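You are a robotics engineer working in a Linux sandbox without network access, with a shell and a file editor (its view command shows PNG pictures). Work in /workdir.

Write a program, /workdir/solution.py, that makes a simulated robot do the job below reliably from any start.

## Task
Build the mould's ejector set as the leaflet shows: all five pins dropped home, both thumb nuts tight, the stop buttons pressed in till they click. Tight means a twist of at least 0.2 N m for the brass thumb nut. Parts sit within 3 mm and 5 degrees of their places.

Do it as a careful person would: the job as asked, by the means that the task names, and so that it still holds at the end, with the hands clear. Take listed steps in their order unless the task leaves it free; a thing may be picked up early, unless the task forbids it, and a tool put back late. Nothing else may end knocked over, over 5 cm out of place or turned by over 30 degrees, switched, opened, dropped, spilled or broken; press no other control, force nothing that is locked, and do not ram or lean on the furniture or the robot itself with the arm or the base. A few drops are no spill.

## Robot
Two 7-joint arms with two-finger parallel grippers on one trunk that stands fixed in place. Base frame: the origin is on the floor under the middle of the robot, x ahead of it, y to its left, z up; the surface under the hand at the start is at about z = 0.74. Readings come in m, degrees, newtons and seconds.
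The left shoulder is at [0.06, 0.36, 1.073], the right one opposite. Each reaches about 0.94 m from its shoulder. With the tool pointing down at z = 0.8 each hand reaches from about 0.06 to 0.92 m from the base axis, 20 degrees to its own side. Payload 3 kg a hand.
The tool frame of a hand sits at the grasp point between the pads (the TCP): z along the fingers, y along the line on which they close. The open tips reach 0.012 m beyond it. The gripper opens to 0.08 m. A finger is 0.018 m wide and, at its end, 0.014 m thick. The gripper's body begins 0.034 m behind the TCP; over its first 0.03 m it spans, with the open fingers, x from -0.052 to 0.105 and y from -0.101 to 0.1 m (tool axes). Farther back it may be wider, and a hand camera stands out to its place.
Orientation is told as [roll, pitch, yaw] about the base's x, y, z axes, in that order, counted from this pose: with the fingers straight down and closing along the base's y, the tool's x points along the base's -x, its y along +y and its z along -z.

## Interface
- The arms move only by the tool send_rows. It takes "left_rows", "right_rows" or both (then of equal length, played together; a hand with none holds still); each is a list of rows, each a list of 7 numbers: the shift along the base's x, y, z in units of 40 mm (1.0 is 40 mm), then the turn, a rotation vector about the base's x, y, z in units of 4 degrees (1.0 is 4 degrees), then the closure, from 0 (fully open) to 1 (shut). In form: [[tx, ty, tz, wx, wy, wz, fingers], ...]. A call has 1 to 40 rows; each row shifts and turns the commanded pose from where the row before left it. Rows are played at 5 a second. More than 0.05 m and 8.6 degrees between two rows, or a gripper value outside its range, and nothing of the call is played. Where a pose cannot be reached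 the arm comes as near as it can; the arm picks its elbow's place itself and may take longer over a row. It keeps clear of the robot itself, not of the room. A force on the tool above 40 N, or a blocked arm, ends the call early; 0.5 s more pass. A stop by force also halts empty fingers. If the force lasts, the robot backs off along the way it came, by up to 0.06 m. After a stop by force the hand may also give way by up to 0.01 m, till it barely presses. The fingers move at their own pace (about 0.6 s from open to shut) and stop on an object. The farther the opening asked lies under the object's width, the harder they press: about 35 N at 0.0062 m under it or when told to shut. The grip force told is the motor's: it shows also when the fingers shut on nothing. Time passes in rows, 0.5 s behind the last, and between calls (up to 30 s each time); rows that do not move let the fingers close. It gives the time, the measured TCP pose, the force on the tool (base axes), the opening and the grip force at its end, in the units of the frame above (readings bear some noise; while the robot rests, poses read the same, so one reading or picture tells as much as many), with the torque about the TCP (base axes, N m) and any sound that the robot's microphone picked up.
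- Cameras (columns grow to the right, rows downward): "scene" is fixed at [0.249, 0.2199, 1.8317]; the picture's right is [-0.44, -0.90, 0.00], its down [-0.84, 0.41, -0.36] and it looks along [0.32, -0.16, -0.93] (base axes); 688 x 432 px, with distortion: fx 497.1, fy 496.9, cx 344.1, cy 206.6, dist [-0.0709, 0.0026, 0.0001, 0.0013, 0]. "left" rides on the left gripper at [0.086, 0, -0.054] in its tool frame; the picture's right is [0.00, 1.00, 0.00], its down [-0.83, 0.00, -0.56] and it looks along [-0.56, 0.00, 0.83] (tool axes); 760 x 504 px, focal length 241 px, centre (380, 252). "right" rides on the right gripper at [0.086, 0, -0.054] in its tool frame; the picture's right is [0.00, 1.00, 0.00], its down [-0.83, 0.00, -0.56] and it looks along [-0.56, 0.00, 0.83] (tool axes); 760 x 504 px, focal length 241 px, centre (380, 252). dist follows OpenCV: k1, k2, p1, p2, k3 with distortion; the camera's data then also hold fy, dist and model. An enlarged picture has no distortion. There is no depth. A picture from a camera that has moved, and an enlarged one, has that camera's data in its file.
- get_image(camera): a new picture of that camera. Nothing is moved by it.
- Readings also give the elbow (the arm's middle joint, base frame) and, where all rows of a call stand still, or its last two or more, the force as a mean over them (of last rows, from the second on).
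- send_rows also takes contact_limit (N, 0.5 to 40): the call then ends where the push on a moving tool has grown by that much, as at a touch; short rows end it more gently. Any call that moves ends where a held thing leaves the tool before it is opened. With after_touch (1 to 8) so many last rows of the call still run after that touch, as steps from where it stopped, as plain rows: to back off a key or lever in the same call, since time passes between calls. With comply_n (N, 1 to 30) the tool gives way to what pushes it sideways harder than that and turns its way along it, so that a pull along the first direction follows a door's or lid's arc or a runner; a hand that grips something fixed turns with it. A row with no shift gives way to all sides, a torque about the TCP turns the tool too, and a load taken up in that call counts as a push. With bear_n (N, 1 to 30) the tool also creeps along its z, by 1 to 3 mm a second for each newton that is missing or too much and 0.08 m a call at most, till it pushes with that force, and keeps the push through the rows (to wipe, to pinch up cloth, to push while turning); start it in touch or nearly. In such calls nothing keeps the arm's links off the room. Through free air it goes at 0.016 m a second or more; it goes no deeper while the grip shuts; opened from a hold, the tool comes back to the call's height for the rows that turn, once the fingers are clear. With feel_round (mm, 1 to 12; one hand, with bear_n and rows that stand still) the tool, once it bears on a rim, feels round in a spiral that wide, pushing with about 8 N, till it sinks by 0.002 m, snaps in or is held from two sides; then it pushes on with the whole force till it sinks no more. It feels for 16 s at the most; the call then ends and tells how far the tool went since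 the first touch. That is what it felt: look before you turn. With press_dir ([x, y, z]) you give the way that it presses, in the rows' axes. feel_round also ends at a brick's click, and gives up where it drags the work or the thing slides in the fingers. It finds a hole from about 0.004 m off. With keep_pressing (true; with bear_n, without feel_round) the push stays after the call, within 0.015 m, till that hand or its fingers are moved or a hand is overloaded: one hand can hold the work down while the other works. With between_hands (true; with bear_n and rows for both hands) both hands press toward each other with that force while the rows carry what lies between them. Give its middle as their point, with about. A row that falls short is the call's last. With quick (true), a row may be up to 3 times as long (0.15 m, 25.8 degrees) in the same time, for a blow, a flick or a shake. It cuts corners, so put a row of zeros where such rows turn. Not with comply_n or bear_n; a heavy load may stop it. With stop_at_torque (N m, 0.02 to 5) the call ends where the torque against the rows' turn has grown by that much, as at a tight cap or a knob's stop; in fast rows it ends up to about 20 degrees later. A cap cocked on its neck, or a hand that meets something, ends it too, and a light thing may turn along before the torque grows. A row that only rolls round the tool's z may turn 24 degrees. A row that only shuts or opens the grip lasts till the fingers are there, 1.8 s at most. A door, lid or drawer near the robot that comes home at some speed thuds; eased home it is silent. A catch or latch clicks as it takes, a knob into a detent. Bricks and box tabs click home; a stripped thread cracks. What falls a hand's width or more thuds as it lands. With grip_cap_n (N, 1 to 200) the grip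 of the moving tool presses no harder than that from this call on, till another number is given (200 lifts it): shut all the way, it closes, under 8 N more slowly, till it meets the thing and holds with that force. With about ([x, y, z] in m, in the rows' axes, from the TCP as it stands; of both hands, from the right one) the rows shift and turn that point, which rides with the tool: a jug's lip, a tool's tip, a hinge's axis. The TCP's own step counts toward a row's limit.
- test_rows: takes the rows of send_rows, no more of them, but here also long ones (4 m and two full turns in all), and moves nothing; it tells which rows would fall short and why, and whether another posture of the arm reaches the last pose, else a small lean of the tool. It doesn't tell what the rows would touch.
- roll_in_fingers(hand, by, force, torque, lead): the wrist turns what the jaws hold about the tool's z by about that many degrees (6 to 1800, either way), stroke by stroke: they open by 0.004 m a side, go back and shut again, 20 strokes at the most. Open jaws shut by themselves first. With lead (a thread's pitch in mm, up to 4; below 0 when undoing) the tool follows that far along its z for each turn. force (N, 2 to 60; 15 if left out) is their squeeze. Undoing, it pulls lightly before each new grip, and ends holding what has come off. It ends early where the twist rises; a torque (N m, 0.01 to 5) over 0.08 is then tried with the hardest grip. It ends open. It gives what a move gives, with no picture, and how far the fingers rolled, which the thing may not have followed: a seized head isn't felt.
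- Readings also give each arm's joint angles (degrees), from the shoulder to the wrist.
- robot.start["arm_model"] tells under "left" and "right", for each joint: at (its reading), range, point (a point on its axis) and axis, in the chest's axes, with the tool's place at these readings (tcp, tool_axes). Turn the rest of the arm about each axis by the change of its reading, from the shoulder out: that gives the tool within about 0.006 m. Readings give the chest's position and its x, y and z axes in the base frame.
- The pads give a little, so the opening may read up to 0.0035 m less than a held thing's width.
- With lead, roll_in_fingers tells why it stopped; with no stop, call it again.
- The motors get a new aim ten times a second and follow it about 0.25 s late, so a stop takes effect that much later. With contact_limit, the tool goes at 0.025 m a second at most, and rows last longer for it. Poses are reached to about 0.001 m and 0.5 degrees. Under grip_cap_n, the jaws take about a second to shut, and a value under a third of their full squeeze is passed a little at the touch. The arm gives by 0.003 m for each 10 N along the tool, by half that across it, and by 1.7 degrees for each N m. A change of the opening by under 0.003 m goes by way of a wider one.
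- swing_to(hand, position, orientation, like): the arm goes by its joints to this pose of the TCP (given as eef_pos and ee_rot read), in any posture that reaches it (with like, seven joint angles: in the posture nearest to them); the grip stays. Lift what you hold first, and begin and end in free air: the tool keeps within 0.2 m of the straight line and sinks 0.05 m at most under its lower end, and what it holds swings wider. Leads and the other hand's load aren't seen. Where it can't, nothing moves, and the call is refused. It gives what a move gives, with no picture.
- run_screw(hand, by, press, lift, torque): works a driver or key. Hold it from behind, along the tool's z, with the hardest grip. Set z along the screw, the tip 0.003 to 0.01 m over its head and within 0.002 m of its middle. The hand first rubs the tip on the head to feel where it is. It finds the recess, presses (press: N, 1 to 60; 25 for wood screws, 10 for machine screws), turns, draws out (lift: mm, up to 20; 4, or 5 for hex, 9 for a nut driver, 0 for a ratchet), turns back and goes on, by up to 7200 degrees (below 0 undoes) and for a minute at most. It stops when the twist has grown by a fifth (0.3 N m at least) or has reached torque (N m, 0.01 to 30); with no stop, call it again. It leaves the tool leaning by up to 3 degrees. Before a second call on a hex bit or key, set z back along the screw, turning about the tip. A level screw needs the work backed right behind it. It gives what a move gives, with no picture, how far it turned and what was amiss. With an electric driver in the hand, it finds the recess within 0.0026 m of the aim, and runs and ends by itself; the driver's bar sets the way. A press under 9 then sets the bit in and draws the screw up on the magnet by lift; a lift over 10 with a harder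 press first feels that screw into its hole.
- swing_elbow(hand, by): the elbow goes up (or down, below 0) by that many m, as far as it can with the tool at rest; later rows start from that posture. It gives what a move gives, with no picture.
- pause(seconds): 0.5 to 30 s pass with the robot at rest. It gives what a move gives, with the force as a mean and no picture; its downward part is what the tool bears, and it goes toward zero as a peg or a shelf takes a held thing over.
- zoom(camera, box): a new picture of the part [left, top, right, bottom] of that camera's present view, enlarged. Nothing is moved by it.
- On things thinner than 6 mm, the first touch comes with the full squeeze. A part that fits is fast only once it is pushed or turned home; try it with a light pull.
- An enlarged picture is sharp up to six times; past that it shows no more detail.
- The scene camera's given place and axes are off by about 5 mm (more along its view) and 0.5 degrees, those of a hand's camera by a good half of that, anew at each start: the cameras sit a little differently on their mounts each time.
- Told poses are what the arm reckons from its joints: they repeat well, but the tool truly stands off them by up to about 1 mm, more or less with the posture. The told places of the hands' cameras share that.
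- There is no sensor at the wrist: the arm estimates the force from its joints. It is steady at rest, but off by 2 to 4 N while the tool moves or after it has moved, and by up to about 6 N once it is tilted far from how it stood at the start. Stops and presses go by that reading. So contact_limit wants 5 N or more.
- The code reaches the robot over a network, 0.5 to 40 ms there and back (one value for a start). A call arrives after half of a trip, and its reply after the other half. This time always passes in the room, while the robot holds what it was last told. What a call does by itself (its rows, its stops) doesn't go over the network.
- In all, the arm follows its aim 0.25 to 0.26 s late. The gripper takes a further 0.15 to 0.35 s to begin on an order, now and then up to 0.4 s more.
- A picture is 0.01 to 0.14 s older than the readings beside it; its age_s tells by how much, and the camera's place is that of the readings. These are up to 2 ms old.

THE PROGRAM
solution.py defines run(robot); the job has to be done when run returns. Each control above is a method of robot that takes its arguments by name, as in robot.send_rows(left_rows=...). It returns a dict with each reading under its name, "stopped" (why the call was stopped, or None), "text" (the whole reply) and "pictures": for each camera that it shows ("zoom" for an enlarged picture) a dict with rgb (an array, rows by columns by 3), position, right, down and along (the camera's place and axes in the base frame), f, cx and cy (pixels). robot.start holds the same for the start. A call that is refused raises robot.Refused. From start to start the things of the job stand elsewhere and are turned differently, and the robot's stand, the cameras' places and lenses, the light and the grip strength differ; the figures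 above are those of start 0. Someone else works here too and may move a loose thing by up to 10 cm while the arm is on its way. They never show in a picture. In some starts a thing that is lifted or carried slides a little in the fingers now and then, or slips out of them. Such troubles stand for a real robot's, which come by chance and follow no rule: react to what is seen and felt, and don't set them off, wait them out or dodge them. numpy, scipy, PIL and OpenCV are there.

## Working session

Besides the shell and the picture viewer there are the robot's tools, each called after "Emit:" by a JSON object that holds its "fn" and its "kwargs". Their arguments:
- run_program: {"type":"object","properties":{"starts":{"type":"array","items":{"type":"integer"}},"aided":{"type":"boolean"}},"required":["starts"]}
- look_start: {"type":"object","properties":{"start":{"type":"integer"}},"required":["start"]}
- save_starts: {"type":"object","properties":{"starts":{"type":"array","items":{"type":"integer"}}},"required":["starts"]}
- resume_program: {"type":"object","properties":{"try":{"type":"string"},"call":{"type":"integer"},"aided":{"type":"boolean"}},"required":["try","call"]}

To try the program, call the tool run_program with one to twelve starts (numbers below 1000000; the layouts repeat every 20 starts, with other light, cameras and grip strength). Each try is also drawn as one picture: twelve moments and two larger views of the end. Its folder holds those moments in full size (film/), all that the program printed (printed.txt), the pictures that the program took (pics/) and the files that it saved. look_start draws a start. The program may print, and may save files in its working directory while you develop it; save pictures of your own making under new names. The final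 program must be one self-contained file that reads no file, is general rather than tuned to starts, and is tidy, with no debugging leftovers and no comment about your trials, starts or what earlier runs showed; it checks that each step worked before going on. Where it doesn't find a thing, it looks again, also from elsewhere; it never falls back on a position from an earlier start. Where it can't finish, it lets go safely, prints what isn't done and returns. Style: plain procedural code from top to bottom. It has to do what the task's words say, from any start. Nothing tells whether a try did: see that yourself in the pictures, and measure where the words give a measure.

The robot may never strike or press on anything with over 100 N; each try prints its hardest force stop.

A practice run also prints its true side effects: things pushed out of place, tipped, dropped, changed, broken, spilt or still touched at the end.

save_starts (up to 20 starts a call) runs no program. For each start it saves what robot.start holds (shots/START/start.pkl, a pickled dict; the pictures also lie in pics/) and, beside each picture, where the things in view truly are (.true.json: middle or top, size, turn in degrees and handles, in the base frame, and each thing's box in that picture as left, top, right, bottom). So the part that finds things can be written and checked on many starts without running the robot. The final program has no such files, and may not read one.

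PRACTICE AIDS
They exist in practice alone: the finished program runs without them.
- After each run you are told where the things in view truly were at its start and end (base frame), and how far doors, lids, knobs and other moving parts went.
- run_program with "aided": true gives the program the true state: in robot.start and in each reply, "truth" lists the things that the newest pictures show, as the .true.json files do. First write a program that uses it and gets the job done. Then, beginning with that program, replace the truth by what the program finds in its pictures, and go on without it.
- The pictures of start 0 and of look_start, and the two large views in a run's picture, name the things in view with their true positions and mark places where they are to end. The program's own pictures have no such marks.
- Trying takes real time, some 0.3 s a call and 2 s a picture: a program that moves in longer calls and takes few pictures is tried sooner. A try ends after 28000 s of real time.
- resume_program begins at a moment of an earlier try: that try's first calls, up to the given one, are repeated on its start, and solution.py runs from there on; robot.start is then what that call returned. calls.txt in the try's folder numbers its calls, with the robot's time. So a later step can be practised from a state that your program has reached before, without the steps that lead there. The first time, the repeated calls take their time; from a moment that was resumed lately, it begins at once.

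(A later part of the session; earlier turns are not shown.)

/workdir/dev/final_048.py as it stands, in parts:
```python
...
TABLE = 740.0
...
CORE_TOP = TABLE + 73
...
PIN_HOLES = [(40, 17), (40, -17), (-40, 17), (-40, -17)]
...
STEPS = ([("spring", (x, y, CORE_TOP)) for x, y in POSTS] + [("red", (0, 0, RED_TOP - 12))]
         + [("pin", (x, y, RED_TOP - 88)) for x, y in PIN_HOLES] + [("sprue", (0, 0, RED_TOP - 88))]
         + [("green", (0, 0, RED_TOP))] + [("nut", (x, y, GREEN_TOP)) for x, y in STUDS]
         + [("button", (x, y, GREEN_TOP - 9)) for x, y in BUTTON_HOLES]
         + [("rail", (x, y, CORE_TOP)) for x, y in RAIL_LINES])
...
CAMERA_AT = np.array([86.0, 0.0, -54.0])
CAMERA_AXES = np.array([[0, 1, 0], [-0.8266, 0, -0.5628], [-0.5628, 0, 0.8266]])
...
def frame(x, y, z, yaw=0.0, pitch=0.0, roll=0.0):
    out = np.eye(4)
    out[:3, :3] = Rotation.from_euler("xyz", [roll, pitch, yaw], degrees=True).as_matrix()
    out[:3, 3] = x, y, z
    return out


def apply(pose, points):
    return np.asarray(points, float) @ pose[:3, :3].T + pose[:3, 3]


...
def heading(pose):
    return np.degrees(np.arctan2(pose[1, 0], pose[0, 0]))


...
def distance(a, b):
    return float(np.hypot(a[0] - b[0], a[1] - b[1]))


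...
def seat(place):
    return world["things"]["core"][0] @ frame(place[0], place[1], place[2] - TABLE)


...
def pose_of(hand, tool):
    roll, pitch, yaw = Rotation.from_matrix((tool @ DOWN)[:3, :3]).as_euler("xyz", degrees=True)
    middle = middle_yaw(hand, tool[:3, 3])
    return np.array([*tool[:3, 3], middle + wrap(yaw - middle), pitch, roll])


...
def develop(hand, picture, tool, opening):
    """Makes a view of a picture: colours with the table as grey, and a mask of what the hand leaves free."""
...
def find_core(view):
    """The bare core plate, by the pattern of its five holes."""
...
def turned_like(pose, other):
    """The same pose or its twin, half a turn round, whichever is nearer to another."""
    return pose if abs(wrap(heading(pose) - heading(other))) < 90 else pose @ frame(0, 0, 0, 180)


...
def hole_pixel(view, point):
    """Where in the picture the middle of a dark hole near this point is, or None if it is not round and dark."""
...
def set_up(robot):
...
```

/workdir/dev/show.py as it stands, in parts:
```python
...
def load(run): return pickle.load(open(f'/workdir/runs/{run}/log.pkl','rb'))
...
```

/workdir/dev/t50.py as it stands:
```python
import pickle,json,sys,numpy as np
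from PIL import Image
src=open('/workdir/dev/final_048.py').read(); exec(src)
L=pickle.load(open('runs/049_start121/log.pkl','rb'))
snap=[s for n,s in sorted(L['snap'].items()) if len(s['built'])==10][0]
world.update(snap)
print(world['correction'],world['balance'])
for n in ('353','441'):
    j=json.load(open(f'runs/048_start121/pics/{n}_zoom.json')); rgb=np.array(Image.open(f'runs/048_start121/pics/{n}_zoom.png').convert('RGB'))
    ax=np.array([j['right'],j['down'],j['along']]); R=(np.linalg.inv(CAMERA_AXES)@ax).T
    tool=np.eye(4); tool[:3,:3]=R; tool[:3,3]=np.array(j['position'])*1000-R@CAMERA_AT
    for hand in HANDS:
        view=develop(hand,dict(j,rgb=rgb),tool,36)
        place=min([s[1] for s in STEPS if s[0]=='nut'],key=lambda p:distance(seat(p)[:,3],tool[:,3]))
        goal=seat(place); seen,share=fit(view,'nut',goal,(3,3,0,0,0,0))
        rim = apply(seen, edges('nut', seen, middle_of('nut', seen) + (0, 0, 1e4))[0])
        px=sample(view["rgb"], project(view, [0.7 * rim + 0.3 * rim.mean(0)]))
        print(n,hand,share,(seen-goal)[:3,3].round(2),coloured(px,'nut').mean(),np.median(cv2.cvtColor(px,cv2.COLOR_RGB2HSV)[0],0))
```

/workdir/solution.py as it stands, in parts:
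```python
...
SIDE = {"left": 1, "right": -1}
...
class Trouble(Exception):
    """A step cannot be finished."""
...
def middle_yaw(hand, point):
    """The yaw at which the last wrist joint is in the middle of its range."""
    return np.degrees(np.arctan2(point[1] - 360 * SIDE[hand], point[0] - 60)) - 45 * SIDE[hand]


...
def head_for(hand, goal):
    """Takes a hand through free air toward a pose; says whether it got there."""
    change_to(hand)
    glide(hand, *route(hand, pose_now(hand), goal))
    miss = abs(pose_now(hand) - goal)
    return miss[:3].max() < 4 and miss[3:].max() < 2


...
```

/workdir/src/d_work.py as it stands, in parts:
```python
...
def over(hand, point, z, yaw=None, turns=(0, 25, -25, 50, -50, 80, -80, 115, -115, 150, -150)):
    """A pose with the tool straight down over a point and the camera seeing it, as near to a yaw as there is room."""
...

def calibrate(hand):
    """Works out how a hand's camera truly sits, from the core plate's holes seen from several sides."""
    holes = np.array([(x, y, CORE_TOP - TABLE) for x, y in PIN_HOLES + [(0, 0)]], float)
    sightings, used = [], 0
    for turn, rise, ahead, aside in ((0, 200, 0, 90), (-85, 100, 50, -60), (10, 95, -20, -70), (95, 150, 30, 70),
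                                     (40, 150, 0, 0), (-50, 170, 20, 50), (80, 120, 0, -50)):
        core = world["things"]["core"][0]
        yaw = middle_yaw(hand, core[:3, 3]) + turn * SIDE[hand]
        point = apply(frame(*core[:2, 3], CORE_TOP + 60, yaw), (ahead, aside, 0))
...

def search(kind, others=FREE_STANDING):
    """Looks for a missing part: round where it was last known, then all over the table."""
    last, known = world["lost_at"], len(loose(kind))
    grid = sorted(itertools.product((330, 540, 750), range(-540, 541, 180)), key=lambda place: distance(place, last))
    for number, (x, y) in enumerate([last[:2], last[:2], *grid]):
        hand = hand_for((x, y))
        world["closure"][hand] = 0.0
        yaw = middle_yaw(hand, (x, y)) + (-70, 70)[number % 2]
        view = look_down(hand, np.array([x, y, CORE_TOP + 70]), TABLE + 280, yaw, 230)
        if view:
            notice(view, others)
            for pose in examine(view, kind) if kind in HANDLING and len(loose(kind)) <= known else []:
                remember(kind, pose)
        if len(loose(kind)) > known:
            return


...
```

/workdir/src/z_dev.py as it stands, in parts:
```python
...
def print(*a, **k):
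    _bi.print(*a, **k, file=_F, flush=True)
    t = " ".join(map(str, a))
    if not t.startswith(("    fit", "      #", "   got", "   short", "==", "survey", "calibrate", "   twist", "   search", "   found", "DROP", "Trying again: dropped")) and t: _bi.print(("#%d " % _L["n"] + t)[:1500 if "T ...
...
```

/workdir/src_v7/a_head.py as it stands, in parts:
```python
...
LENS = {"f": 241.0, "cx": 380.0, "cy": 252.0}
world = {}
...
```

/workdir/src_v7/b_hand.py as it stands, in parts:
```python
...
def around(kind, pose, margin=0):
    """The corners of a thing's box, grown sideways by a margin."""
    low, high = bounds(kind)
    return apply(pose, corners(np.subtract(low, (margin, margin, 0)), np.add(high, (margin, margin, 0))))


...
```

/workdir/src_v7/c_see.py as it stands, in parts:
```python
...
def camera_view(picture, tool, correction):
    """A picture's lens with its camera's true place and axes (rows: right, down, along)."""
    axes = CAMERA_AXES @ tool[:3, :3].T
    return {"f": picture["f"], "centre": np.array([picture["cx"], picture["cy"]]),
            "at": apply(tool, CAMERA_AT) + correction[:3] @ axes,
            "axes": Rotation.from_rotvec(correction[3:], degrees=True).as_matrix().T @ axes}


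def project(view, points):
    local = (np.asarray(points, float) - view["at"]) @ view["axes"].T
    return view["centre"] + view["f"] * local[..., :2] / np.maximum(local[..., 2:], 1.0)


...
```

```bash
cd /workdir && sed -n '305,312p;388,397p' runs/048_start121/calls.txt | cut -c1-200; cat >> dev/t50.py <<'E'
    whole = camera_view(LENS, tool, world["correction"]['right'])
    pixels = np.clip(project(whole, around('nut',goal,15)), 0, (760, 480))
    half = np.array([380, 252]) * np.clip((np.ptp(pixels, axis=0) / (760, 504)).max() + 0.03, 1 / 6, 0.99)
    middle = np.clip((pixels.min(0) + pixels.max(0)) / 2, half, (760, 504) - half)
    k=j['f']/241
    print('box now',middle-half,middle+half,'box then',380-j['cx']/k,252-j['cy']/k,380-j['cx']/k+rgb.shape[1]/k,252-j['cy']/k+rgb.shape[0]/k, 'tool',tool[:3,3].round(1),goal[:3,3].round(1))
E
python3 dev/t50.py | tail -6
```

```text
305 475.8 s send_rows
306 476.7 s send_rows
307 477.6 s send_rows
308 478.5 s send_rows
309 479.9 s send_rows
310 481.4 s send_rows
311 481.4 s zoom
312 486.6 s send_rows
388 630.3 s send_rows
389 631.2 s send_rows
390 632.1 s send_rows
391 633.0 s send_rows
392 634.4 s send_rows
393 635.9 s send_rows
394 635.9 s zoom
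395 636.0 s zoom
396 640.9 s send_rows
397 640.9 s zoom
353 left 0.5978260869565217 [ 0.11 -4.29  0.  ] 0.8611111111111112 [ 43.181572    0.7476213 269.88324  ]
353 right 0.967391304347826 [-0.46 -0.87  0.  ] 0.8611111111111112 [ 47.234833   0.720894 255.28758 ]
box now [273.96190005 197.15041782] [486.53860696 338.12233925] box then 280.0141487905066 201.70458694659973 489.00547695116387 340.2988361478777 tool [476.9  57.  923.6] [477.5  58.5 867. ]
441 left 0.5543478260869565 [ 0.73 -4.3   0.  ] 0.8703703703703703 [ 43.89874      0.73313975 269.8189    ]
441 right 0.9565217391304348 [-0.2  -0.97  0.  ] 0.8796296296296297 [ 47.662773    0.7113768 255.47852  ]
box now [274.19309903 197.55528952] [483.83808498 336.58301704] box then 280.9662971671705 201.99742470048147 486.04971447766206 338.00011196954426 tool [443.7  99.1 925.3] [443.5 100.5 867. ]
```

```bash
cd /workdir && cat > dev/t51.py <<'E'
import pickle,glob,numpy as np,collections,sys
S=collections.defaultdict(list); C=[]
for d in sorted(sum([glob.glob(p) for p in sys.argv[1:]],[])):
    try: L=pickle.load(open(d+'/log.pkl','rb'))
    except Exception: continue
    last=None
    for e in L['log']:
        if e[0]!='fit': continue
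        _,n,kind,pose,spans,about,_,out,share=e
        if tuple(spans)==(4,4,1.2,1.5,0,0) and share>0.35: last=(pose,out)
        elif tuple(spans[:3])==(3,3,0) and spans[3] in (0,1) and last is not None and pose[2,3]>760 and np.hypot(*(pose[:2,3]-last[0][:2,3]))<90:
            g=last[1]@np.linalg.inv(last[0])@pose
            if np.hypot(*(g-pose)[:2,3])>1.5: g=pose
            S[kind].append((np.hypot(*(out-pose)[:2,3]),np.hypot(*(out-g)[:2,3]),share,d[5:],n)); last=None
for k,v in S.items():
    a=np.array([x[:3] for x in v]); print(k,len(v),'seat',np.percentile(a[:,0],[50,90,99,100]).round(2),'goal',np.percentile(a[:,1],[50,90,99,100]).round(2),'share',np.percentile(a[:,2],[0,1,10]).round(2))
    print('    ',[(round(x[0],1),round(x[1],1),x[3],x[4]) for x in v if x[0]>2 or x[1]>2])
E
python3 dev/t51.py 'runs/03[5-9]_*' 'runs/04*'
```

```text
red 84 seat [0.62 1.3  1.63 1.72] goal [0.42 0.7  0.91 0.92] share [0.89 0.89 0.91]
     []
pin 324 seat [0.74 1.3  1.85 2.34] goal [0.6  1.04 1.55 2.34] share [0.68 0.7  0.81]
     [(np.float64(2.3), np.float64(2.3), '038_start13', 197), (np.float64(2.1), np.float64(1.3), '041_start73', 173)]
sprue 81 seat [0.74 1.37 1.81 1.86] goal [0.64 1.12 1.68 1.78] share [0.68 0.68 0.75]
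     []
green 82 seat [0.68 1.15 1.56 1.64] goal [0.41 0.8  1.01 1.16] share [0.62 0.62 0.71]
     []
nut 156 seat [0.63 1.26 1.66 1.71] goal [0.51 1.16 1.62 1.67] share [0.77 0.77 0.8 ]
     []
button 143 seat [0.7  1.16 1.57 1.93] goal [0.44 0.92 1.39 1.46] share [0.72 0.72 0.78]
     []
rail 139 seat [0.68 1.36 2.57 3.22] goal [0.46 0.88 2.2  2.9 ] share [0.67 0.75 0.86]
     [(np.float64(2.9), np.float64(2.9), '035_start1', 567), (np.float64(3.2), np.float64(2.6), '044_start87', 453), (np.float64(2.0), np.float64(1.1), '047_start80', 472)]
```

```bash
cd /workdir && cat > dev/t52.py <<'E'
import pickle,json,sys,glob,numpy as np
from PIL import Image
src=open('/workdir/dev/final_048.py').read(); exec(src)
L=pickle.load(open('runs/049_start121/log.pkl','rb'))
snap=[s for n,s in sorted(L['snap'].items()) if len(s['built'])==10][0]
world.update(snap); np.set_printoptions(precision=2,suppress=True)
print('core',world['things']['core'][0][:3,3],heading(world['things']['core'][0]))
for run in ('048','049'):
  for f in sorted(glob.glob(f'runs/{run}_start121/pics/*_zoom.json')):
    j=json.load(open(f)); k=j['f']/241; w,h=Image.open(f[:-4]+'png').size
    ax=np.array([j['right'],j['down'],j['along']]); R=(np.linalg.inv(CAMERA_AXES)@ax).T
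    tool=np.eye(4); tool[:3,:3]=R; tool[:3,3]=np.array(j['position'])*1000-R@CAMERA_AT
    mid=np.array([380+(w/2-j['cx'])/k,252+(h/2-j['cy'])/k])
    for kind,place in STEPS:
        if kind in ('pin','sprue','nut','button','spring') and distance(seat(place)[:,3],tool[:,3])<3:
            whole=camera_view(LENS,tool,world['correction']['right'])
            def miss(v):
                p=np.clip(project(whole,around(kind,frame(*v,0)@seat(place),15)),0,(760,480)); return (p.min(0)+p.max(0))/2-mid
            s=least_squares(miss,[0.1,0.1]).x
            print(run,f[-13:-10],kind,place[:2],'yaw %.0f'%pose_of('right',tool)[3],'shift',s,'in tool',(R.T@[*s,0])[:2],'tool-seat',(tool-seat(place))[:3,3],'k %.1f'%k)
E
python3 dev/t52.py
```

```text
core [460.54  79.48 740.  ] -50.9861651829075
048 050 spring (70, 0) yaw 19 shift [-70.54  40.86] in tool [53.45 61.56] tool-seat [-1.3   0.33 93.64] k 1.5
048 061 spring (70, 0) yaw 19 shift [ 0.59 -0.02] in tool [-0.55 -0.21] tool-seat [-0.32 -0.59 67.61] k 3.8
048 079 spring (-70, 0) yaw 239 shift [ 57.63 -12.32] in tool [19.33 55.67] tool-seat [ 1.29  2.   93.05] k 1.9
048 087 spring (-70, 0) yaw 239 shift [-3.15  2.29] in tool [ 0.36 -3.87] tool-seat [ 0.68  0.18 67.55] k 3.6
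048 103 sprue (0, 0) yaw 39 shift [57.05 37.61] in tool [-68.03  -6.39] tool-seat [  0.7   -0.36 138.73] k 1.4
048 116 sprue (0, 0) yaw 39 shift [12.95  5.71] in tool [-13.65  -3.75] tool-seat [ -0.54   0.62 143.9 ] k 1.7
048 133 pin (40, 17) yaw 9 shift [ 6.31 -1.77] in tool [-5.95 -2.73] tool-seat [ -0.95  -0.7  174.03] k 2.9
048 145 pin (40, 17) yaw 8 shift [-0.27  0.1 ] in tool [0.25 0.13] tool-seat [ -2.4   -0.2  144.76] k 3.4
048 158 pin (40, -17) yaw 69 shift [-0.99  6.21] in tool [-5.42  3.19] tool-seat [ -0.31  -0.74 174.31] k 2.9
048 169 pin (40, -17) yaw 69 shift [-0.85 -0.54] in tool [0.82 0.6 ] tool-seat [ -1.48  -1.69 144.85] k 3.4
048 182 pin (-40, 17) yaw 69 shift [-0.65  5.99] in tool [-5.35  2.77] tool-seat [  0.83   0.02 174.46] k 2.9
048 193 pin (-40, 17) yaw 68 shift [-0.21 -0.15] in tool [0.21 0.14] tool-seat [ -1.07  -0.51 144.19] k 3.4
048 206 pin (-40, -17) yaw 9 shift [ 5.61 -0.99] in tool [-5.37 -1.9 ] tool-seat [  0.73   1.11 173.56] k 2.9
048 217 pin (-40, -17) yaw 9 shift [-1.6  -0.26] in tool [1.62 0.01] tool-seat [ -0.78  -1.09 143.54] k 3.4
048 230 sprue (0, 0) yaw 119 shift [-1.85 10.05] in tool [-9.69 -3.25] tool-seat [ -1.28  -0.6  174.34] k 3.4
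048 241 sprue (0, 0) yaw 119 shift [ 0.06 -0.5 ] in tool [0.46 0.19] tool-seat [  0.27  -0.37 144.35] k 3.6
048 258 sprue (0, 0) yaw -51 shift [-5.58 -4.29] in tool [ 0.24 -7.03] tool-seat [  1.21   0.66 136.74] k 1.2
048 264 sprue (0, 0) yaw -51 shift [-21.82  19.04] in tool [28.57 -4.75] tool-seat [  0.71  -0.28 142.75] k 1.3
048 278 nut (27, 0) yaw -1 shift [-15.73  -0.59] in tool [15.72 -0.77] tool-seat [ 0.4  -0.34 40.66] k 2.5
048 353 nut (27, 0) yaw 174 shift [-2.56 -2.04] in tool [-2.32  2.31] tool-seat [-0.67 -1.46 56.57] k 3.6
048 369 nut (-27, 0) yaw -0 shift [-18.7   -1.88] in tool [18.69 -2.01] tool-seat [-1.47 -0.8  39.95] k 2.5
048 441 nut (-27, 0) yaw 179 shift [-2.08 -2.42] in tool [-2.04  2.45] tool-seat [ 0.19 -1.39 58.29] k 3.7
048 442 nut (-27, 0) yaw 179 shift [-2.08 -2.52] in tool [-2.04  2.55] tool-seat [ 0.19 -1.49 58.29] k 3.7
048 446 nut (-27, 0) yaw 165 shift [-18.2    1.63] in tool [-18.02   3.05] tool-seat [ -0.46  -1.04 154.43] k 1.1
048 515 button (73, -16.5) yaw 59 shift [-11.13  -8.66] in tool [13.12  5.17] tool-seat [-2.16 -1.75 44.09] k 2.7
048 525 button (73, -16.5) yaw 58 shift [-1.41 -0.13] in tool [0.85 1.14] tool-seat [-0.35 -1.41 63.92] k 4.5
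048 537 button (-73, 16.5) yaw 59 shift [-11.2   -8.64] in tool [13.15  5.2 ] tool-seat [-1.77 -2.1  46.23] k 2.7
048 545 button (-73, 16.5) yaw 58 shift [ 0.08 -0.98] in tool [ 0.8  -0.58] tool-seat [-0.26 -2.2  62.18] k 4.5
049 050 spring (70, 0) yaw 19 shift [-70.3   39.26] in tool [53.25 60.4 ] tool-seat [-1.06 -0.05 92.69] k 1.5
049 057 spring (70, 0) yaw 19 shift [-0.13 -0.13] in tool [ 0.17 -0.08] tool-seat [-0.06 -0.13 64.77] k 3.7
049 075 spring (-70, 0) yaw 240 shift [ 56.04 -11.96] in tool [18.08 54.38] tool-seat [ 0.85  1.12 92.85] k 1.9
049 087 spring (-70, 0) yaw 240 shift [-3.38  2.16] in tool [ 0.15 -4.01] tool-seat [ 0.79  0.72 67.6 ] k 3.6
049 103 sprue (0, 0) yaw 39 shift [56.25 37.05] in tool [-67.04  -6.58] tool-seat [  0.54  -0.3  139.13] k 1.4
049 109 sprue (0, 0) yaw 40 shift [11.89  4.75] in tool [-12.18  -3.97] tool-seat [ -0.09  -0.23 144.55] k 1.7
049 125 pin (40, 17) yaw 9 shift [ 5.08 -2.17] in tool [-4.66 -2.97] tool-seat [ -0.13   0.18 173.54] k 2.9
049 131 pin (40, 17) yaw 9 shift [-0.35 -0.55] in tool [ 0.43 -0.49] tool-seat [  0.4   -0.82 142.98] k 3.4
049 146 pin (40, -17) yaw 69 shift [-1.3   4.77] in tool [-4.    2.91] tool-seat [  0.07   0.98 173.33] k 2.9
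049 154 pin (40, -17) yaw 70 shift [-0.21 -0.52] in tool [0.56 0.01] tool-seat [  0.1    0.24 143.07] k 3.4
049 167 pin (-40, 17) yaw 69 shift [-0.87  5.16] in tool [-4.52  2.65] tool-seat [  0.17  -0.97 173.68] k 2.9
049 173 pin (-40, 17) yaw 69 shift [-0.15 -0.23] in tool [0.27 0.06] tool-seat [  0.35  -0.9  142.61] k 3.4
049 186 pin (-40, -17) yaw 9 shift [ 5.34 -2.47] in tool [-4.87 -3.31] tool-seat [  0.01  -0.09 173.82] k 2.9
049 197 pin (-40, -17) yaw 9 shift [-0.41 -0.05] in tool [0.41 0.01] tool-seat [  0.54  -0.31 142.96] k 3.4
049 211 sprue (0, 0) yaw 119 shift [-1.04 11.08] in tool [-10.2   -4.45] tool-seat [ -0.14  -0.63 173.47] k 3.4
049 220 sprue (0, 0) yaw 119 shift [ 0.03 -0.53] in tool [0.48 0.23] tool-seat [  0.44  -0.72 142.41] k 3.6
049 236 sprue (0, 0) yaw -51 shift [-4.5  -3.17] in tool [ 0.39 -5.49] tool-seat [  1.06   1.55 136.44] k 1.2
049 241 sprue (0, 0) yaw -50 shift [-21.62  20.01] in tool [29.2  -3.89] tool-seat [  0.42   1.02 142.49] k 1.3
049 255 nut (27, 0) yaw -1 shift [-16.63  -1.07] in tool [16.61 -1.33] tool-seat [ 0.13 -0.82 39.89] k 2.4
049 327 nut (27, 0) yaw 174 shift [-0.26 -0.53] in tool [-0.2   0.56] tool-seat [ 1.15 -0.73 55.75] k 3.6
049 342 nut (-27, 0) yaw -1 shift [-17.1   -0.79] in tool [17.09 -0.96] tool-seat [ 0.18 -0.01 41.39] k 2.4
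049 421 nut (-27, 0) yaw 179 shift [-0.1 -0.7] in tool [-0.09  0.7 ] tool-seat [ 0.49 -0.99 57.14] k 3.6
049 436 button (73, -16.5) yaw 59 shift [-10.05  -9.06] in tool [12.94  3.93] tool-seat [-0.54 -0.05 45.91] k 2.7
049 442 button (73, -16.5) yaw 59 shift [-0.58 -0.34] in tool [0.59 0.32] tool-seat [-0.48 -0.31 64.93] k 4.4
049 454 button (-73, 16.5) yaw 59 shift [-9.72 -8.57] in tool [12.33  3.99] tool-seat [-0.68  0.08 44.39] k 2.6
049 465 button (-73, 16.5) yaw 59 shift [-0.59 -0.54] in tool [0.77 0.23] tool-seat [ 0.31  0.01 63.46] k 4.4
```

```bash
cd /workdir && cat > dev/t53.py <<'E'
import pickle,json,sys,glob,numpy as np
from PIL import Image
src=open('/workdir/dev/final_048.py').read(); exec(src)
L=pickle.load(open('runs/049_start121/log.pkl','rb'))
snap=[s for n,s in sorted(L['snap'].items())][0]
world.update(snap); np.set_printoptions(precision=2,suppress=True,linewidth=150)
holes = np.array([(x, y, CORE_TOP - TABLE) for x, y in PIN_HOLES + [(0, 0)]], float)
for run in ('048','049'):
  fs=sorted(glob.glob(f'runs/{run}_start121/pics/*_zoom.json'))
  for hand,ff in (('left',fs[:4]),('right',fs[4:8])):
    world['correction'][hand]=np.zeros(6); sightings=[]
    for f in ff:
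        j=json.load(open(f)); rgb=np.array(Image.open(f[:-4]+'png').convert('RGB'))
        ax=np.array([j['right'],j['down'],j['along']]); R=Rotation.from_matrix((np.linalg.inv(CAMERA_AXES)@ax).T).as_matrix()
        tool=np.eye(4); tool[:3,:3]=R; tool[:3,3]=np.array(j['position'])*1000-R@CAMERA_AT
        view=develop(hand,dict(j,rgb=rgb),tool,80); found=find_core(view)
        if not found: print('none',f); continue
        core=turned_like(found[0],snap['things']['core'][0])
        seen=[(view,h,hole_pixel(view,apply(core,h))) for h in holes]; seen=[s for s in seen if s[2] is not None]; sightings+=seen
        print('   ',f[-13:-10],len(seen),pose_of(hand,tool),j['age_s'])
    def misses(values):
        found = [0.015 * values[:3], 0.2 * values[3:6]]
        for view, hole, pixel in sightings:
            point = apply(frame(values[6], values[7], TABLE, values[8]), hole)
            seen = project(camera_view(view["raw"], view["tool"], values[:6]), point)
            found.append((seen - pixel) * np.linalg.norm(point - view["at"]) / view["f"])
        return np.concatenate(found)
    s=least_squares(misses, np.r_[np.zeros(6), core[:2, 3], heading(core)], loss="soft_l1", f_scale=0.2)
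    print(run,hand,s.x,'rms',np.sqrt((s.fun[6:]**2).mean()).round(3))
E
python3 dev/t53.py
```

```text
    016 5 [ 549.54   92.34 1012.38  -80.03   -0.05   -0.06] 0.122
    019 5 [ 394.74  123.98  913.26 -165.27    0.02   -0.05] 0.121
    021 4 [388.7   78.1  907.5  -69.74  -0.13  -0.02] 0.096
    024 5 [469.49 153.51 962.68  15.1    0.15  -0.39] 0.119
048 left [  1.57  -0.52   1.52  -0.1    0.16   0.34 460.8   80.01 -51.12] rms 0.113
    028 5 [ 371.86   74.56 1014.27   92.39   -0.24   -0.06] 0.118
    030 5 [410.07 139.71 913.19 178.02  -0.19   0.18] 0.094
    033 4 [526.77  49.08 908.23  82.89  -0.15  -0.01] 0.116
    035 5 [491.26 147.61 963.38  -2.44   0.48  -0.06] 0.115
048 right [ -1.16  -4.28  -2.1   -1.22  -0.19   0.07 460.36  79.05 -51.35] rms 0.448
    016 5 [ 550.58   91.3  1012.89  -80.59    0.08   -0.18] 0.109
    019 5 [ 394.51  125.72  913.57 -164.71    0.29    0.42] 0.108
    021 4 [388.46  76.5  906.72 -69.69  -0.34  -0.46] 0.107
    024 5 [471.02 153.65 963.15  14.89   0.23  -0.1 ] 0.119
049 left [  1.84  -0.     1.46   0.07   0.13   0.19 460.6   79.96 -51.02] rms 0.093
    028 5 [ 371.8    75.45 1011.76   92.63    0.16    0.06] 0.095
    030 5 [410.45 140.23 913.43 177.95  -0.42   0.37] 0.114
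    033 4 [525.48  49.19 908.84  82.74   0.3   -0.26] 0.122
    035 5 [492.7  148.41 962.67  -2.13   0.15   0.22] 0.111
049 right [ -1.47  -1.13  -1.48  -0.2   -0.02  -0.08 460.21  78.98 -51.03] rms 0.046
```

```bash
cd /workdir && cat >> dev/t53.py <<'E'
    if hand=='right':
        r=misses(np.r_[-1.47,-1.13,-1.48,-0.2,-0.02,-0.08,460.21,78.98,-51.03])[6:].reshape(-1,2); print(r.T); print(s.fun[6:].reshape(-1,2).T)
E
python3 dev/t53.py | tail -24; sed -n 20,34p runs/048_start121/calls.txt; sed -n 20,34p runs/049_start121/calls.txt
python3 - <<'E'
from PIL import Image
ims=[Image.open(f'/workdir/runs/048_start121/pics/{n}_zoom.png').convert('RGB') for n in ('028','030','033','035')]
W,H=640,424
m=Image.new('RGB',(2*W,2*H))
for i,im in enumerate(ims): m.paste(im.resize((W,H)),((i%2)*W,(i//2)*H))
m.save('/workdir/pics/m.png')
E
```

```text
048 left [  1.57  -0.52   1.52  -0.1    0.16   0.34 460.8   80.01 -51.12] rms 0.113
    028 5 [ 371.86   74.56 1014.27   92.39   -0.24   -0.06] 0.118
    030 5 [410.07 139.71 913.19 178.02  -0.19   0.18] 0.094
    033 4 [526.77  49.08 908.23  82.89  -0.15  -0.01] 0.116
    035 5 [491.26 147.61 963.38  -2.44   0.48  -0.06] 0.115
048 right [ -1.16  -4.28  -2.1   -1.22  -0.19   0.07 460.36  79.05 -51.35] rms 0.448
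[[ 0.18 -0.08  0.4   0.18  0.15  0.17  0.16  0.1   0.09  0.11 -0.32 -0.3  -0.4  -0.31 -0.31 -0.2  -0.23 -0.17 -0.23]
 [ 2.51  2.33  1.79  1.55  1.96  0.12  0.05  0.05  0.05  0.07  0.36  0.29  0.31  0.29  0.03  0.04  0.12  0.09  0.09]]
[[-0.02 -0.3   0.53  0.27  0.17  1.2   0.86  0.04 -0.06  0.3  -0.11 -0.79 -0.84 -0.42 -0.02 -0.01 -0.04 -0.1  -0.08]
 [ 0.98  0.89  0.15  0.16  0.55 -0.12  0.15 -0.06 -0.14  0.08  0.48 -0.62 -0.16  0.   -0.57 -0.43 -0.   -0.11 -0.19]]
    016 5 [ 550.58   91.3  1012.89  -80.59    0.08   -0.18] 0.109
    019 5 [ 394.51  125.72  913.57 -164.71    0.29    0.42] 0.108
    021 4 [388.46  76.5  906.72 -69.69  -0.34  -0.46] 0.107
    024 5 [471.02 153.65 963.15  14.89   0.23  -0.1 ] 0.119
049 left [  1.84  -0.     1.46   0.07   0.13   0.19 460.6   79.96 -51.02] rms 0.093
    028 5 [ 371.8    75.45 1011.76   92.63    0.16    0.06] 0.095
    030 5 [410.45 140.23 913.43 177.95  -0.42   0.37] 0.114
    033 4 [525.48  49.19 908.84  82.74   0.3   -0.26] 0.122
    035 5 [492.7  148.41 962.67  -2.13   0.15   0.22] 0.111
049 right [ -1.47  -1.13  -1.48  -0.2   -0.02  -0.08 460.21  78.98 -51.03] rms 0.046
[[-0.03 -0.07  0.04  0.01 -0.   -0.03  0.    0.03  0.04 -0.01  0.05  0.02 -0.    0.03 -0.08  0.06 -0.06  0.05 -0.02]
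 [ 0.02  0.03 -0.05 -0.07 -0.03  0.06 -0.07  0.03 -0.01  0.02 -0.01  0.05  0.06 -0.01 -0.1  -0.08  0.07  0.07 -0.02]]
[[-0.03 -0.07  0.04  0.01 -0.   -0.04 -0.    0.03  0.03 -0.02  0.05  0.02 -0.    0.04 -0.08  0.07 -0.06  0.05 -0.01]
 [ 0.03  0.04 -0.04 -0.06 -0.02  0.04 -0.08  0.02 -0.02  0.01 -0.01  0.04  0.06 -0.01 -0.09 -0.07  0.08  0.08 -0.01]]
20 39.5 s send_rows
21 43.6 s send_rows
22 43.6 s zoom
23 46.7 s send_rows
24 46.7 s zoom
25 49.9 s send_rows
26 49.9 s zoom
27 53.0 s send_rows
28 53.0 s zoom
29 57.2 s send_rows
30 57.2 s zoom
31 58.5 s test_rows
32 60.2 s send_rows
33 60.2 s zoom
34 61.2 s send_rows
20 38.1 s send_rows
21 42.3 s send_rows
22 42.3 s zoom
23 45.3 s send_rows
24 45.4 s zoom
25 48.6 s send_rows
26 48.6 s zoom
27 51.6 s send_rows
28 51.6 s zoom
29 55.2 s send_rows
30 55.2 s zoom
31 56.7 s test_rows
32 58.4 s send_rows
33 58.4 s zoom
34 59.4 s send_rows
```

View /workdir/pics/m.png

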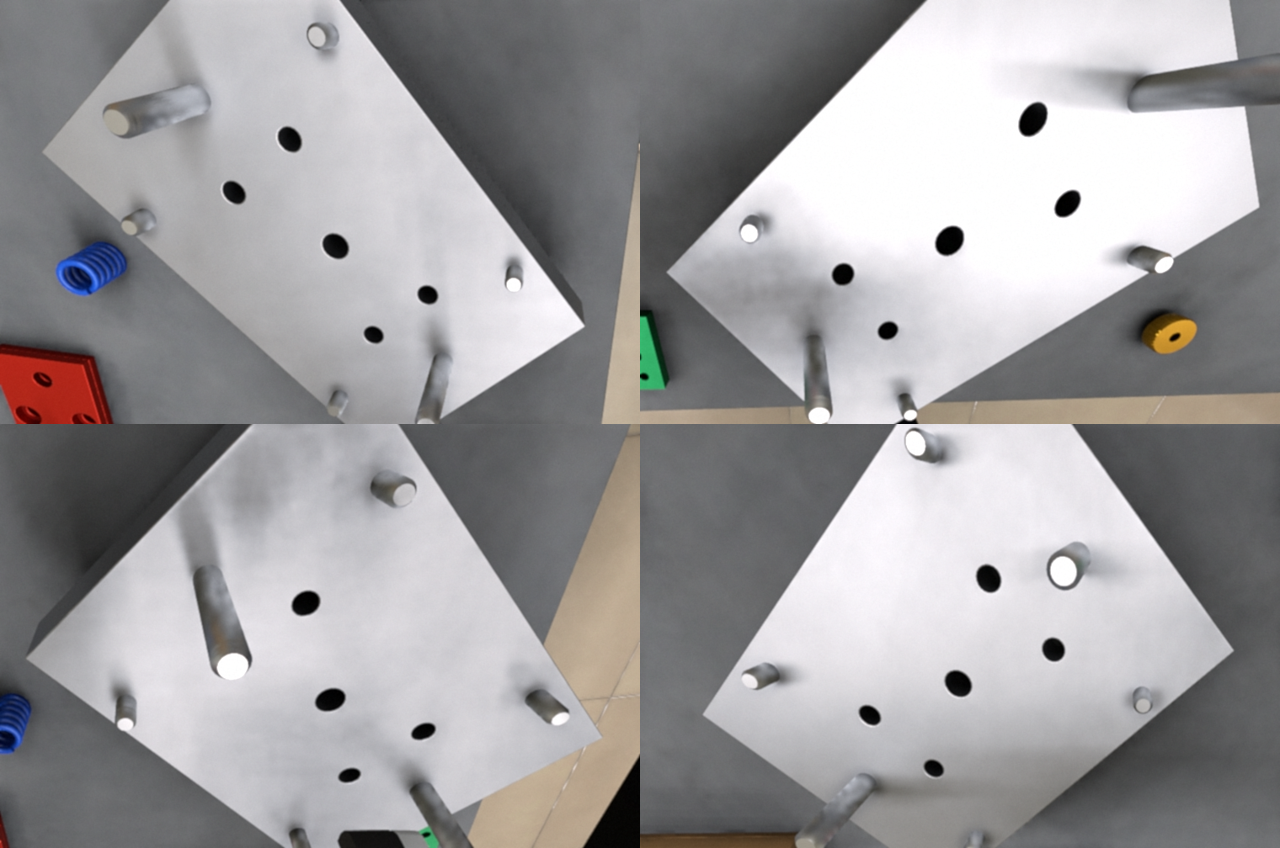

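```bash
cd /workdir && nproc && cat > dev/t54.py <<'E'
import pickle,json,sys,glob,os,numpy as np
from PIL import Image
from multiprocessing import Pool
src=open('/workdir/dev/final_048.py').read(); exec(src)
np.set_printoptions(precision=2,suppress=True,linewidth=150)
holes = np.array([(x, y, CORE_TOP - TABLE) for x, y in PIN_HOLES + [(0, 0)]], float)
class R0: start={}
def one(d):
  cv2.setNumThreads(1)
  set_up(R0); out=[]
  fs=sorted(glob.glob(d+'/pics/*_zoom.json'))[:8]
  for hand,ff in (('left',fs[:4]),('right',fs[4:8])):
    sightings=[]; ref=None; idx=[]
    for k,f in enumerate(ff):
        j=json.load(open(f)); rgb=np.array(Image.open(f[:-4]+'png').convert('RGB'))
        ax=np.array([j['right'],j['down'],j['along']]); R=Rotation.from_matrix((np.linalg.inv(CAMERA_AXES)@ax).T).as_matrix()
        tool=np.eye(4); tool[:3,:3]=R; tool[:3,3]=np.array(j['position'])*1000-R@CAMERA_AT
        world['balance'][hand]=np.ones(3,np.float32)
        view=develop(hand,dict(j,rgb=rgb),tool,80); found=find_core(view)
        if not found: continue
        core=ref=found[0] if ref is None else turned_like(found[0],ref)
        seen=[(view,h,hole_pixel(view,apply(core,h))) for h in holes]; seen=[s for s in seen if s[2] is not None]; sightings+=seen; idx+=[k]*len(seen)
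    if not sightings: continue
    def misses(values):
        found = [0.015 * values[:3], 0.2 * values[3:6]]
        for view, hole, pixel in sightings:
            point = apply(frame(values[6], values[7], TABLE, values[8]), hole)
            seen = project(camera_view(view["raw"], view["tool"], values[:6]), point)
            found.append((seen - pixel) * np.linalg.norm(point - view["at"]) / view["f"])
        return np.concatenate(found)
    s=least_squares(misses, np.r_[np.zeros(6), core[:2, 3], heading(core)], loss="soft_l1", f_scale=0.2)
    r=s.fun[6:].reshape(-1,2); idx=np.array(idx)
    out.append((float(np.sqrt((r**2).mean())),d[5:],hand,len(r),s.x[:6],np.array([np.sqrt((r[idx==k]**2).mean()) for k in sorted(set(idx))])))
  return out
ds=sorted(sum([glob.glob(p) for p in sys.argv[1:]],[]))
with Pool(4) as p: res=sum(p.map(one,ds),[])
res.sort(key=lambda r:-r[0])
print(len(res),np.percentile([r[0] for r in res],[10,50,75,90,95]))
for r in res[:16]: print('%.2f'%r[0],*r[1:])
E
python3 dev/t54.py 'runs/04*'
```

```text
2
138 [0.04 0.07 0.09 0.12 0.14]
0.99 040_start68 right 19 [ 3.03  8.08  0.35  1.85 -0.71 -0.48] [1.18 0.38 0.39 1.61]
0.45 048_start121 right 19 [-1.16 -4.28 -2.1  -1.22 -0.19  0.07] [0.51 0.48 0.52 0.24]
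0.41 042_start81 right 15 [-4.75  0.36 -0.23  1.14  0.89 -0.33] [0.56 0.4  0.19]
0.16 042_start75 left 20 [-1.1   3.92 -1.42  0.16  0.08 -0.08] [0.09 0.2  0.14 0.2 ]
0.16 042_start82 right 20 [-1.42 -0.96  0.68 -0.24  0.17  0.13] [0.09 0.16 0.22 0.12]
0.16 040_start63 left 20 [-1.37  0.92 -1.1  -0.16 -0.07  0.02] [0.06 0.23 0.18 0.1 ]
0.14 044_start94 right 20 [ 0.52  0.72  4.33  0.19  0.26 -0.41] [0.05 0.19 0.16 0.14]
0.14 046_start96 left 20 [ 1.08 -2.17  1.12 -0.31 -0.37 -0.11] [0.04 0.17 0.19 0.13]
0.14 045_start111 right 20 [-1.25  1.18 -1.37 -0.48 -0.04  0.35] [0.12 0.13 0.13 0.16]
0.14 044_start96 right 20 [ 0.2   0.01 -0.76 -0.27 -0.14  0.25] [0.12 0.09 0.2  0.1 ]
0.13 045_start118 right 20 [ 2.04  1.43  4.63  0.48  0.05 -0.23] [0.11 0.13 0.14 0.12]
0.13 040_start66 right 20 [-0.92 -2.97 -1.48 -0.09  0.19  0.12] [0.11 0.08 0.19 0.09]
0.12 042_start81 left 19 [-2.16 -1.1   6.23  0.38  0.18  0.  ] [0.07 0.12 0.16 0.13]
0.12 040_start71 right 20 [ 1.39  1.82 -7.42  0.31  0.1  -0.06] [0.09 0.12 0.12 0.14]
0.12 040_start66 left 20 [ 0.07  3.68  1.07  0.2  -0.29 -0.23] [0.07 0.08 0.09 0.19]
0.11 048_start121 left 19 [ 1.57 -0.52  1.51 -0.1   0.16  0.34] [0.07 0.1  0.16 0.1 ]
```

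```bash
cd /workdir && python3 - <<'E'
import pickle,numpy as np
for run in ('040_start68','042_start81','042_start80'):
    L=pickle.load(open(f'runs/{run}/log.pkl','rb')); print(run)
    for e in L['log']:
        if e[0]=='call' and 17<=e[1]<=30:
            r=e[4]; print(e[1],e[2],r.get('clock'),r.get('right_eef_pos'),r.get('right_ee_rot'),r.get('right_joint angles'),r.get('stopped'))
E
grep calibrate runs/040_start68/detail.txt runs/042_start81/detail.txt
```

```text
040_start68
17 zoom None None None None None
18 get_image None None None None None
19 send_rows 33.7 [0.4299, -0.5192, 1.08] [0.3, 0.1, -0.1] [-13.4, -26.1, -9.2, 143.5, -4.2, 62.5, -19.7] None
20 zoom None None None None None
21 send_rows 36.0 [0.4298, -0.5193, 1.08] [0.3, 0.1, -0.1] [-13.4, -26.1, -9.2, 143.5, -4.2, 62.5, -19.7] None
22 zoom None None None None None
23 send_rows 40.1 [0.4298, -0.5189, 1.0801] [0.3, 0.1, 0.0] [-13.4, -26.1, -9.2, 143.5, -4.2, 62.6, -19.7] None
24 send_rows 44.2 [0.5417, 0.0509, 1.0139] [-0.2, 0.2, 79.6] [22.4, 18.6, 20.0, 103.6, -7.6, 59.1, -34.2] None
25 zoom None None None None None
26 send_rows 47.2 [0.5932, 0.104, 0.9124] [-0.1, -0.1, 165.0] [17.8, 41.6, 29.5, 87.0, -22.7, 57.4, -111.6] None
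27 zoom None None None None None
28 send_rows 50.9 [0.6903, -0.009, 0.909] [0.0, -0.3, 54.3] [22.4, 40.7, 8.7, 83.4, -6.6, 56.1, -21.7] None
29 zoom None None None None None
30 send_rows 53.5 [0.6756, 0.0913, 0.9626] [0.1, 0.0, -15.3] [37.4, 46.8, -1.9, 64.1, 1.5, 69.1, 50.9] None
042_start81
17 zoom None None None None None
18 get_image None None None None None
19 send_rows 34.9 [0.4301, -0.5199, 1.0796] [-0.1, -0.2, 0.3] [-12.4, -26.3, -10.1, 143.8, -5.0, 62.0, -19.5] None
20 zoom None None None None None
21 send_rows 37.1 [0.4301, -0.5198, 1.0796] [-0.1, -0.3, 0.3] [-12.4, -26.3, -10.1, 143.8, -5.0, 62.0, -19.5] None
22 zoom None None None None None
23 send_rows 41.4 [0.4301, -0.5199, 1.0796] [-0.1, -0.2, 0.3] [-12.4, -26.3, -10.1, 143.8, -5.0, 62.0, -19.5] None
24 send_rows 45.6 [0.3706, 0.075, 1.0137] [0.1, -0.2, 92.4] [30.7, 1.6, 23.8, 125.7, -0.5, 52.7, -37.6] None
25 zoom None None None None None
26 send_rows 48.6 [0.4102, 0.1463, 0.9129] [0.0, 0.2, 178.5] [27.4, 25.8, 29.7, 112.0, -17.5, 46.5, -111.6] None
27 zoom None None None None None
28 send_rows 51.8 [0.5222, 0.0501, 0.9077] [0.0, -0.1, 82.8] [30.3, 23.9, 11.9, 111.9, -6.7, 44.7, -36.8] None
29 zoom None None None None None
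30 get_image None None None None None
042_start80
17 zoom None None None None None
18 send_rows 33.4 [0.4302, -0.5202, 1.08] [0.0, 0.1, 0.0] [-13.1, -26.0, -9.5, 143.4, -4.7, 62.4, -19.5] None
19 zoom None None None None None
20 send_rows 36.5 [0.4303, -0.5201, 1.0799] [0.0, 0.1, 0.0] [-13.1, -26.0, -9.5, 143.4, -4.7, 62.4, -19.5] None
21 send_rows 40.6 [0.4193, 0.0835, 1.0139] [-0.3, -0.1, 89.4] [27.9, 7.8, 23.8, 118.3, -4.1, 54.4, -35.6] None
22 zoom None None None None None
23 send_rows 43.6 [0.4628, 0.1493, 0.9133] [0.5, 0.0, 174.8] [24.2, 31.9, 30.9, 103.0, -20.7, 51.3, -110.2] None
24 zoom None None None None None
25 send_rows 46.8 [0.5735, 0.0498, 0.9084] [-0.1, -0.1, 79.7] [27.2, 29.9, 12.7, 102.2, -8.4, 48.7, -35.9] None
26 zoom None None None None None
27 get_image None None None None None
28 send_rows 49.8 [0.547, 0.151, 0.963] [-0.1, 0.2, -5.7] [45.8, 33.8, 0.7, 86.1, -0.3, 60.3, 52.3] None
29 zoom None None None None None
30 send_rows 53.5 [0.7013, -0.0986, 0.9548] [0.2, 0.0, -19.7] [27.3, 31.8, -6.2, 90.9, 4.0, 57.4, 39.5] None
runs/040_start68/detail.txt:calibrate left [   2.19    0.13   -7.57   -0.61    0.07    0.26  630.61   34.83 -100.39] rms 0.17 20
runs/040_start68/detail.txt:calibrate right [  -1.94    2.69   -2.74    0.12   -0.07    0.08  629.83   34.64 -100.33] rms 0.05 19
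runs/042_start81/detail.txt:calibrate left [ -1.98  -2.29   6.29   0.13   0.14   0.01 461.09  78.82 -51.1 ] rms 0.07 20
runs/042_start81/detail.txt:calibrate right [ -2.03  -2.96  -4.38   0.38   0.07  -0.   460.79  79.23 -51.02] rms 0.04 20
```

```bash
cd /workdir && python3 - <<'E'
import re
s=open('src/d_work.py').read()
a=s.index('def calibrate(hand):'); b=s.index('def search(')
new='''def explain(sightings, core):
    """The camera's correction and the core plate's x, y and yaw that best fit sightings of holes, and the misfit."""

    def misses(values):
        found = [0.015 * values[:3], 0.2 * values[3:6]]
        for view, hole, pixel in sightings:
            point = apply(frame(values[6], values[7], TABLE, values[8]), hole)
            seen = project(camera_view(view["raw"], view["tool"], values[:6]), point)
            found.append((seen - pixel) * np.linalg.norm(point - view["at"]) / view["f"])
        return np.concatenate(found)

    solved = least_squares(misses, np.r_[np.zeros(6), core[:2, 3], heading(core)], loss="soft_l1", f_scale=0.2)
    return solved.x, np.sqrt(np.mean(solved.fun[6:] ** 2))


def calibrate(hand):
    """Works out how a hand's camera truly sits, from four views of the core plate's holes that agree."""
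    holes = np.array([(x, y, CORE_TOP - TABLE) for x, y in PIN_HOLES + [(0, 0)]], float)
    groups = []
    for turn, rise, ahead, aside in ((0, 200, 0, 90), (-85, 100, 50, -60), (10, 95, -20, -70), (95, 150, 30, 70),
                                     (-10, 200, 0, 70), (40, 150, 0, 0), (-50, 170, 20, 50), (80, 120, 0, -50)):
        core = world["things"]["core"][0]
        yaw = middle_yaw(hand, core[:3, 3]) + turn * SIDE[hand]
        point = apply(frame(*core[:2, 3], CORE_TOP + 60, yaw), (ahead, aside, 0))
        pose = over(hand, point, CORE_TOP + rise, yaw, (0, 15, -15, 30, -30))
        if pose is None or not head_for(hand, pose):
            continue
        view = look(hand, around("core", core, -25))
        found = find_core(view) or find_core(look(hand))
        if not found:
            continue
        if distance(found[0][:, 3], core[:, 3]) > 20:
            groups = []
        core = world["things"]["core"][0] = turned_like(found[0], core)
        seen = [(view, hole, hole_pixel(view, apply(core, hole))) for hole in holes]
        seen = [sighting for sighting in seen if sighting[2] is not None]
        if len(seen) >= 4:
            groups.append(seen)
            fits = [explain(sum(some, []), core) for some in itertools.combinations(groups, min(len(groups), 4))]
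            values, misfit = min(fits, key=lambda option: option[1])
            if len(groups) >= 4 and misfit < 0.22:
                break
    if len(groups) < 3:
        raise Trouble("the %s camera could not see the core plate's holes" % hand)
    world["correction"][hand] = values[:6]
    world["things"]["core"] = [frame(*values[6:8], TABLE, values[8])]


'''
open('src/d_work.py','w').write(s[:a]+new+s[b:])
E
cat > dev/x_cal.py <<'E'

# ---- calibration experiment: calibrate cleanly, then with each view in turn spoilt by 2 mm
STEPS = [s for s in STEPS]
_explain = explain
def explain(s, core):
    out = _explain(s, core); print("    fit explain", sorted({v["n"] for v, _, _ in s}), len(s), out[0], round(out[1], 2)); return out
_look = look
_C = {"k": 0, "bad": None}
def look(hand, points=None, past_load=True):
    v = _look(hand, points, past_load)
    if points is not None:
        if _C["k"] == _C["bad"]:
            v["tool"] = frame(1.4, -1.4, 0) @ v["tool"]; v["at"] = v["at"] + (1.4, -1.4, 0)
        _C["k"] += 1
    return v
_cal2 = calibrate
def calibrate(hand):
    for bad in (None, 0, 1, 2, 3):
        _C.update(k=0, bad=bad); world["correction"][hand] = np.zeros(6); _cal2(hand); print("cal", hand, bad, "views", _C["k"], world["correction"][hand])
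def build(kind, place): pass
def secure_buttons(): pass
E
grep -n '.\{121,\}' src/[a-d]_*.py; python3 dev/mk.py && cat dev/x_cal.py >> solution.py
```

```text
(no output)
```

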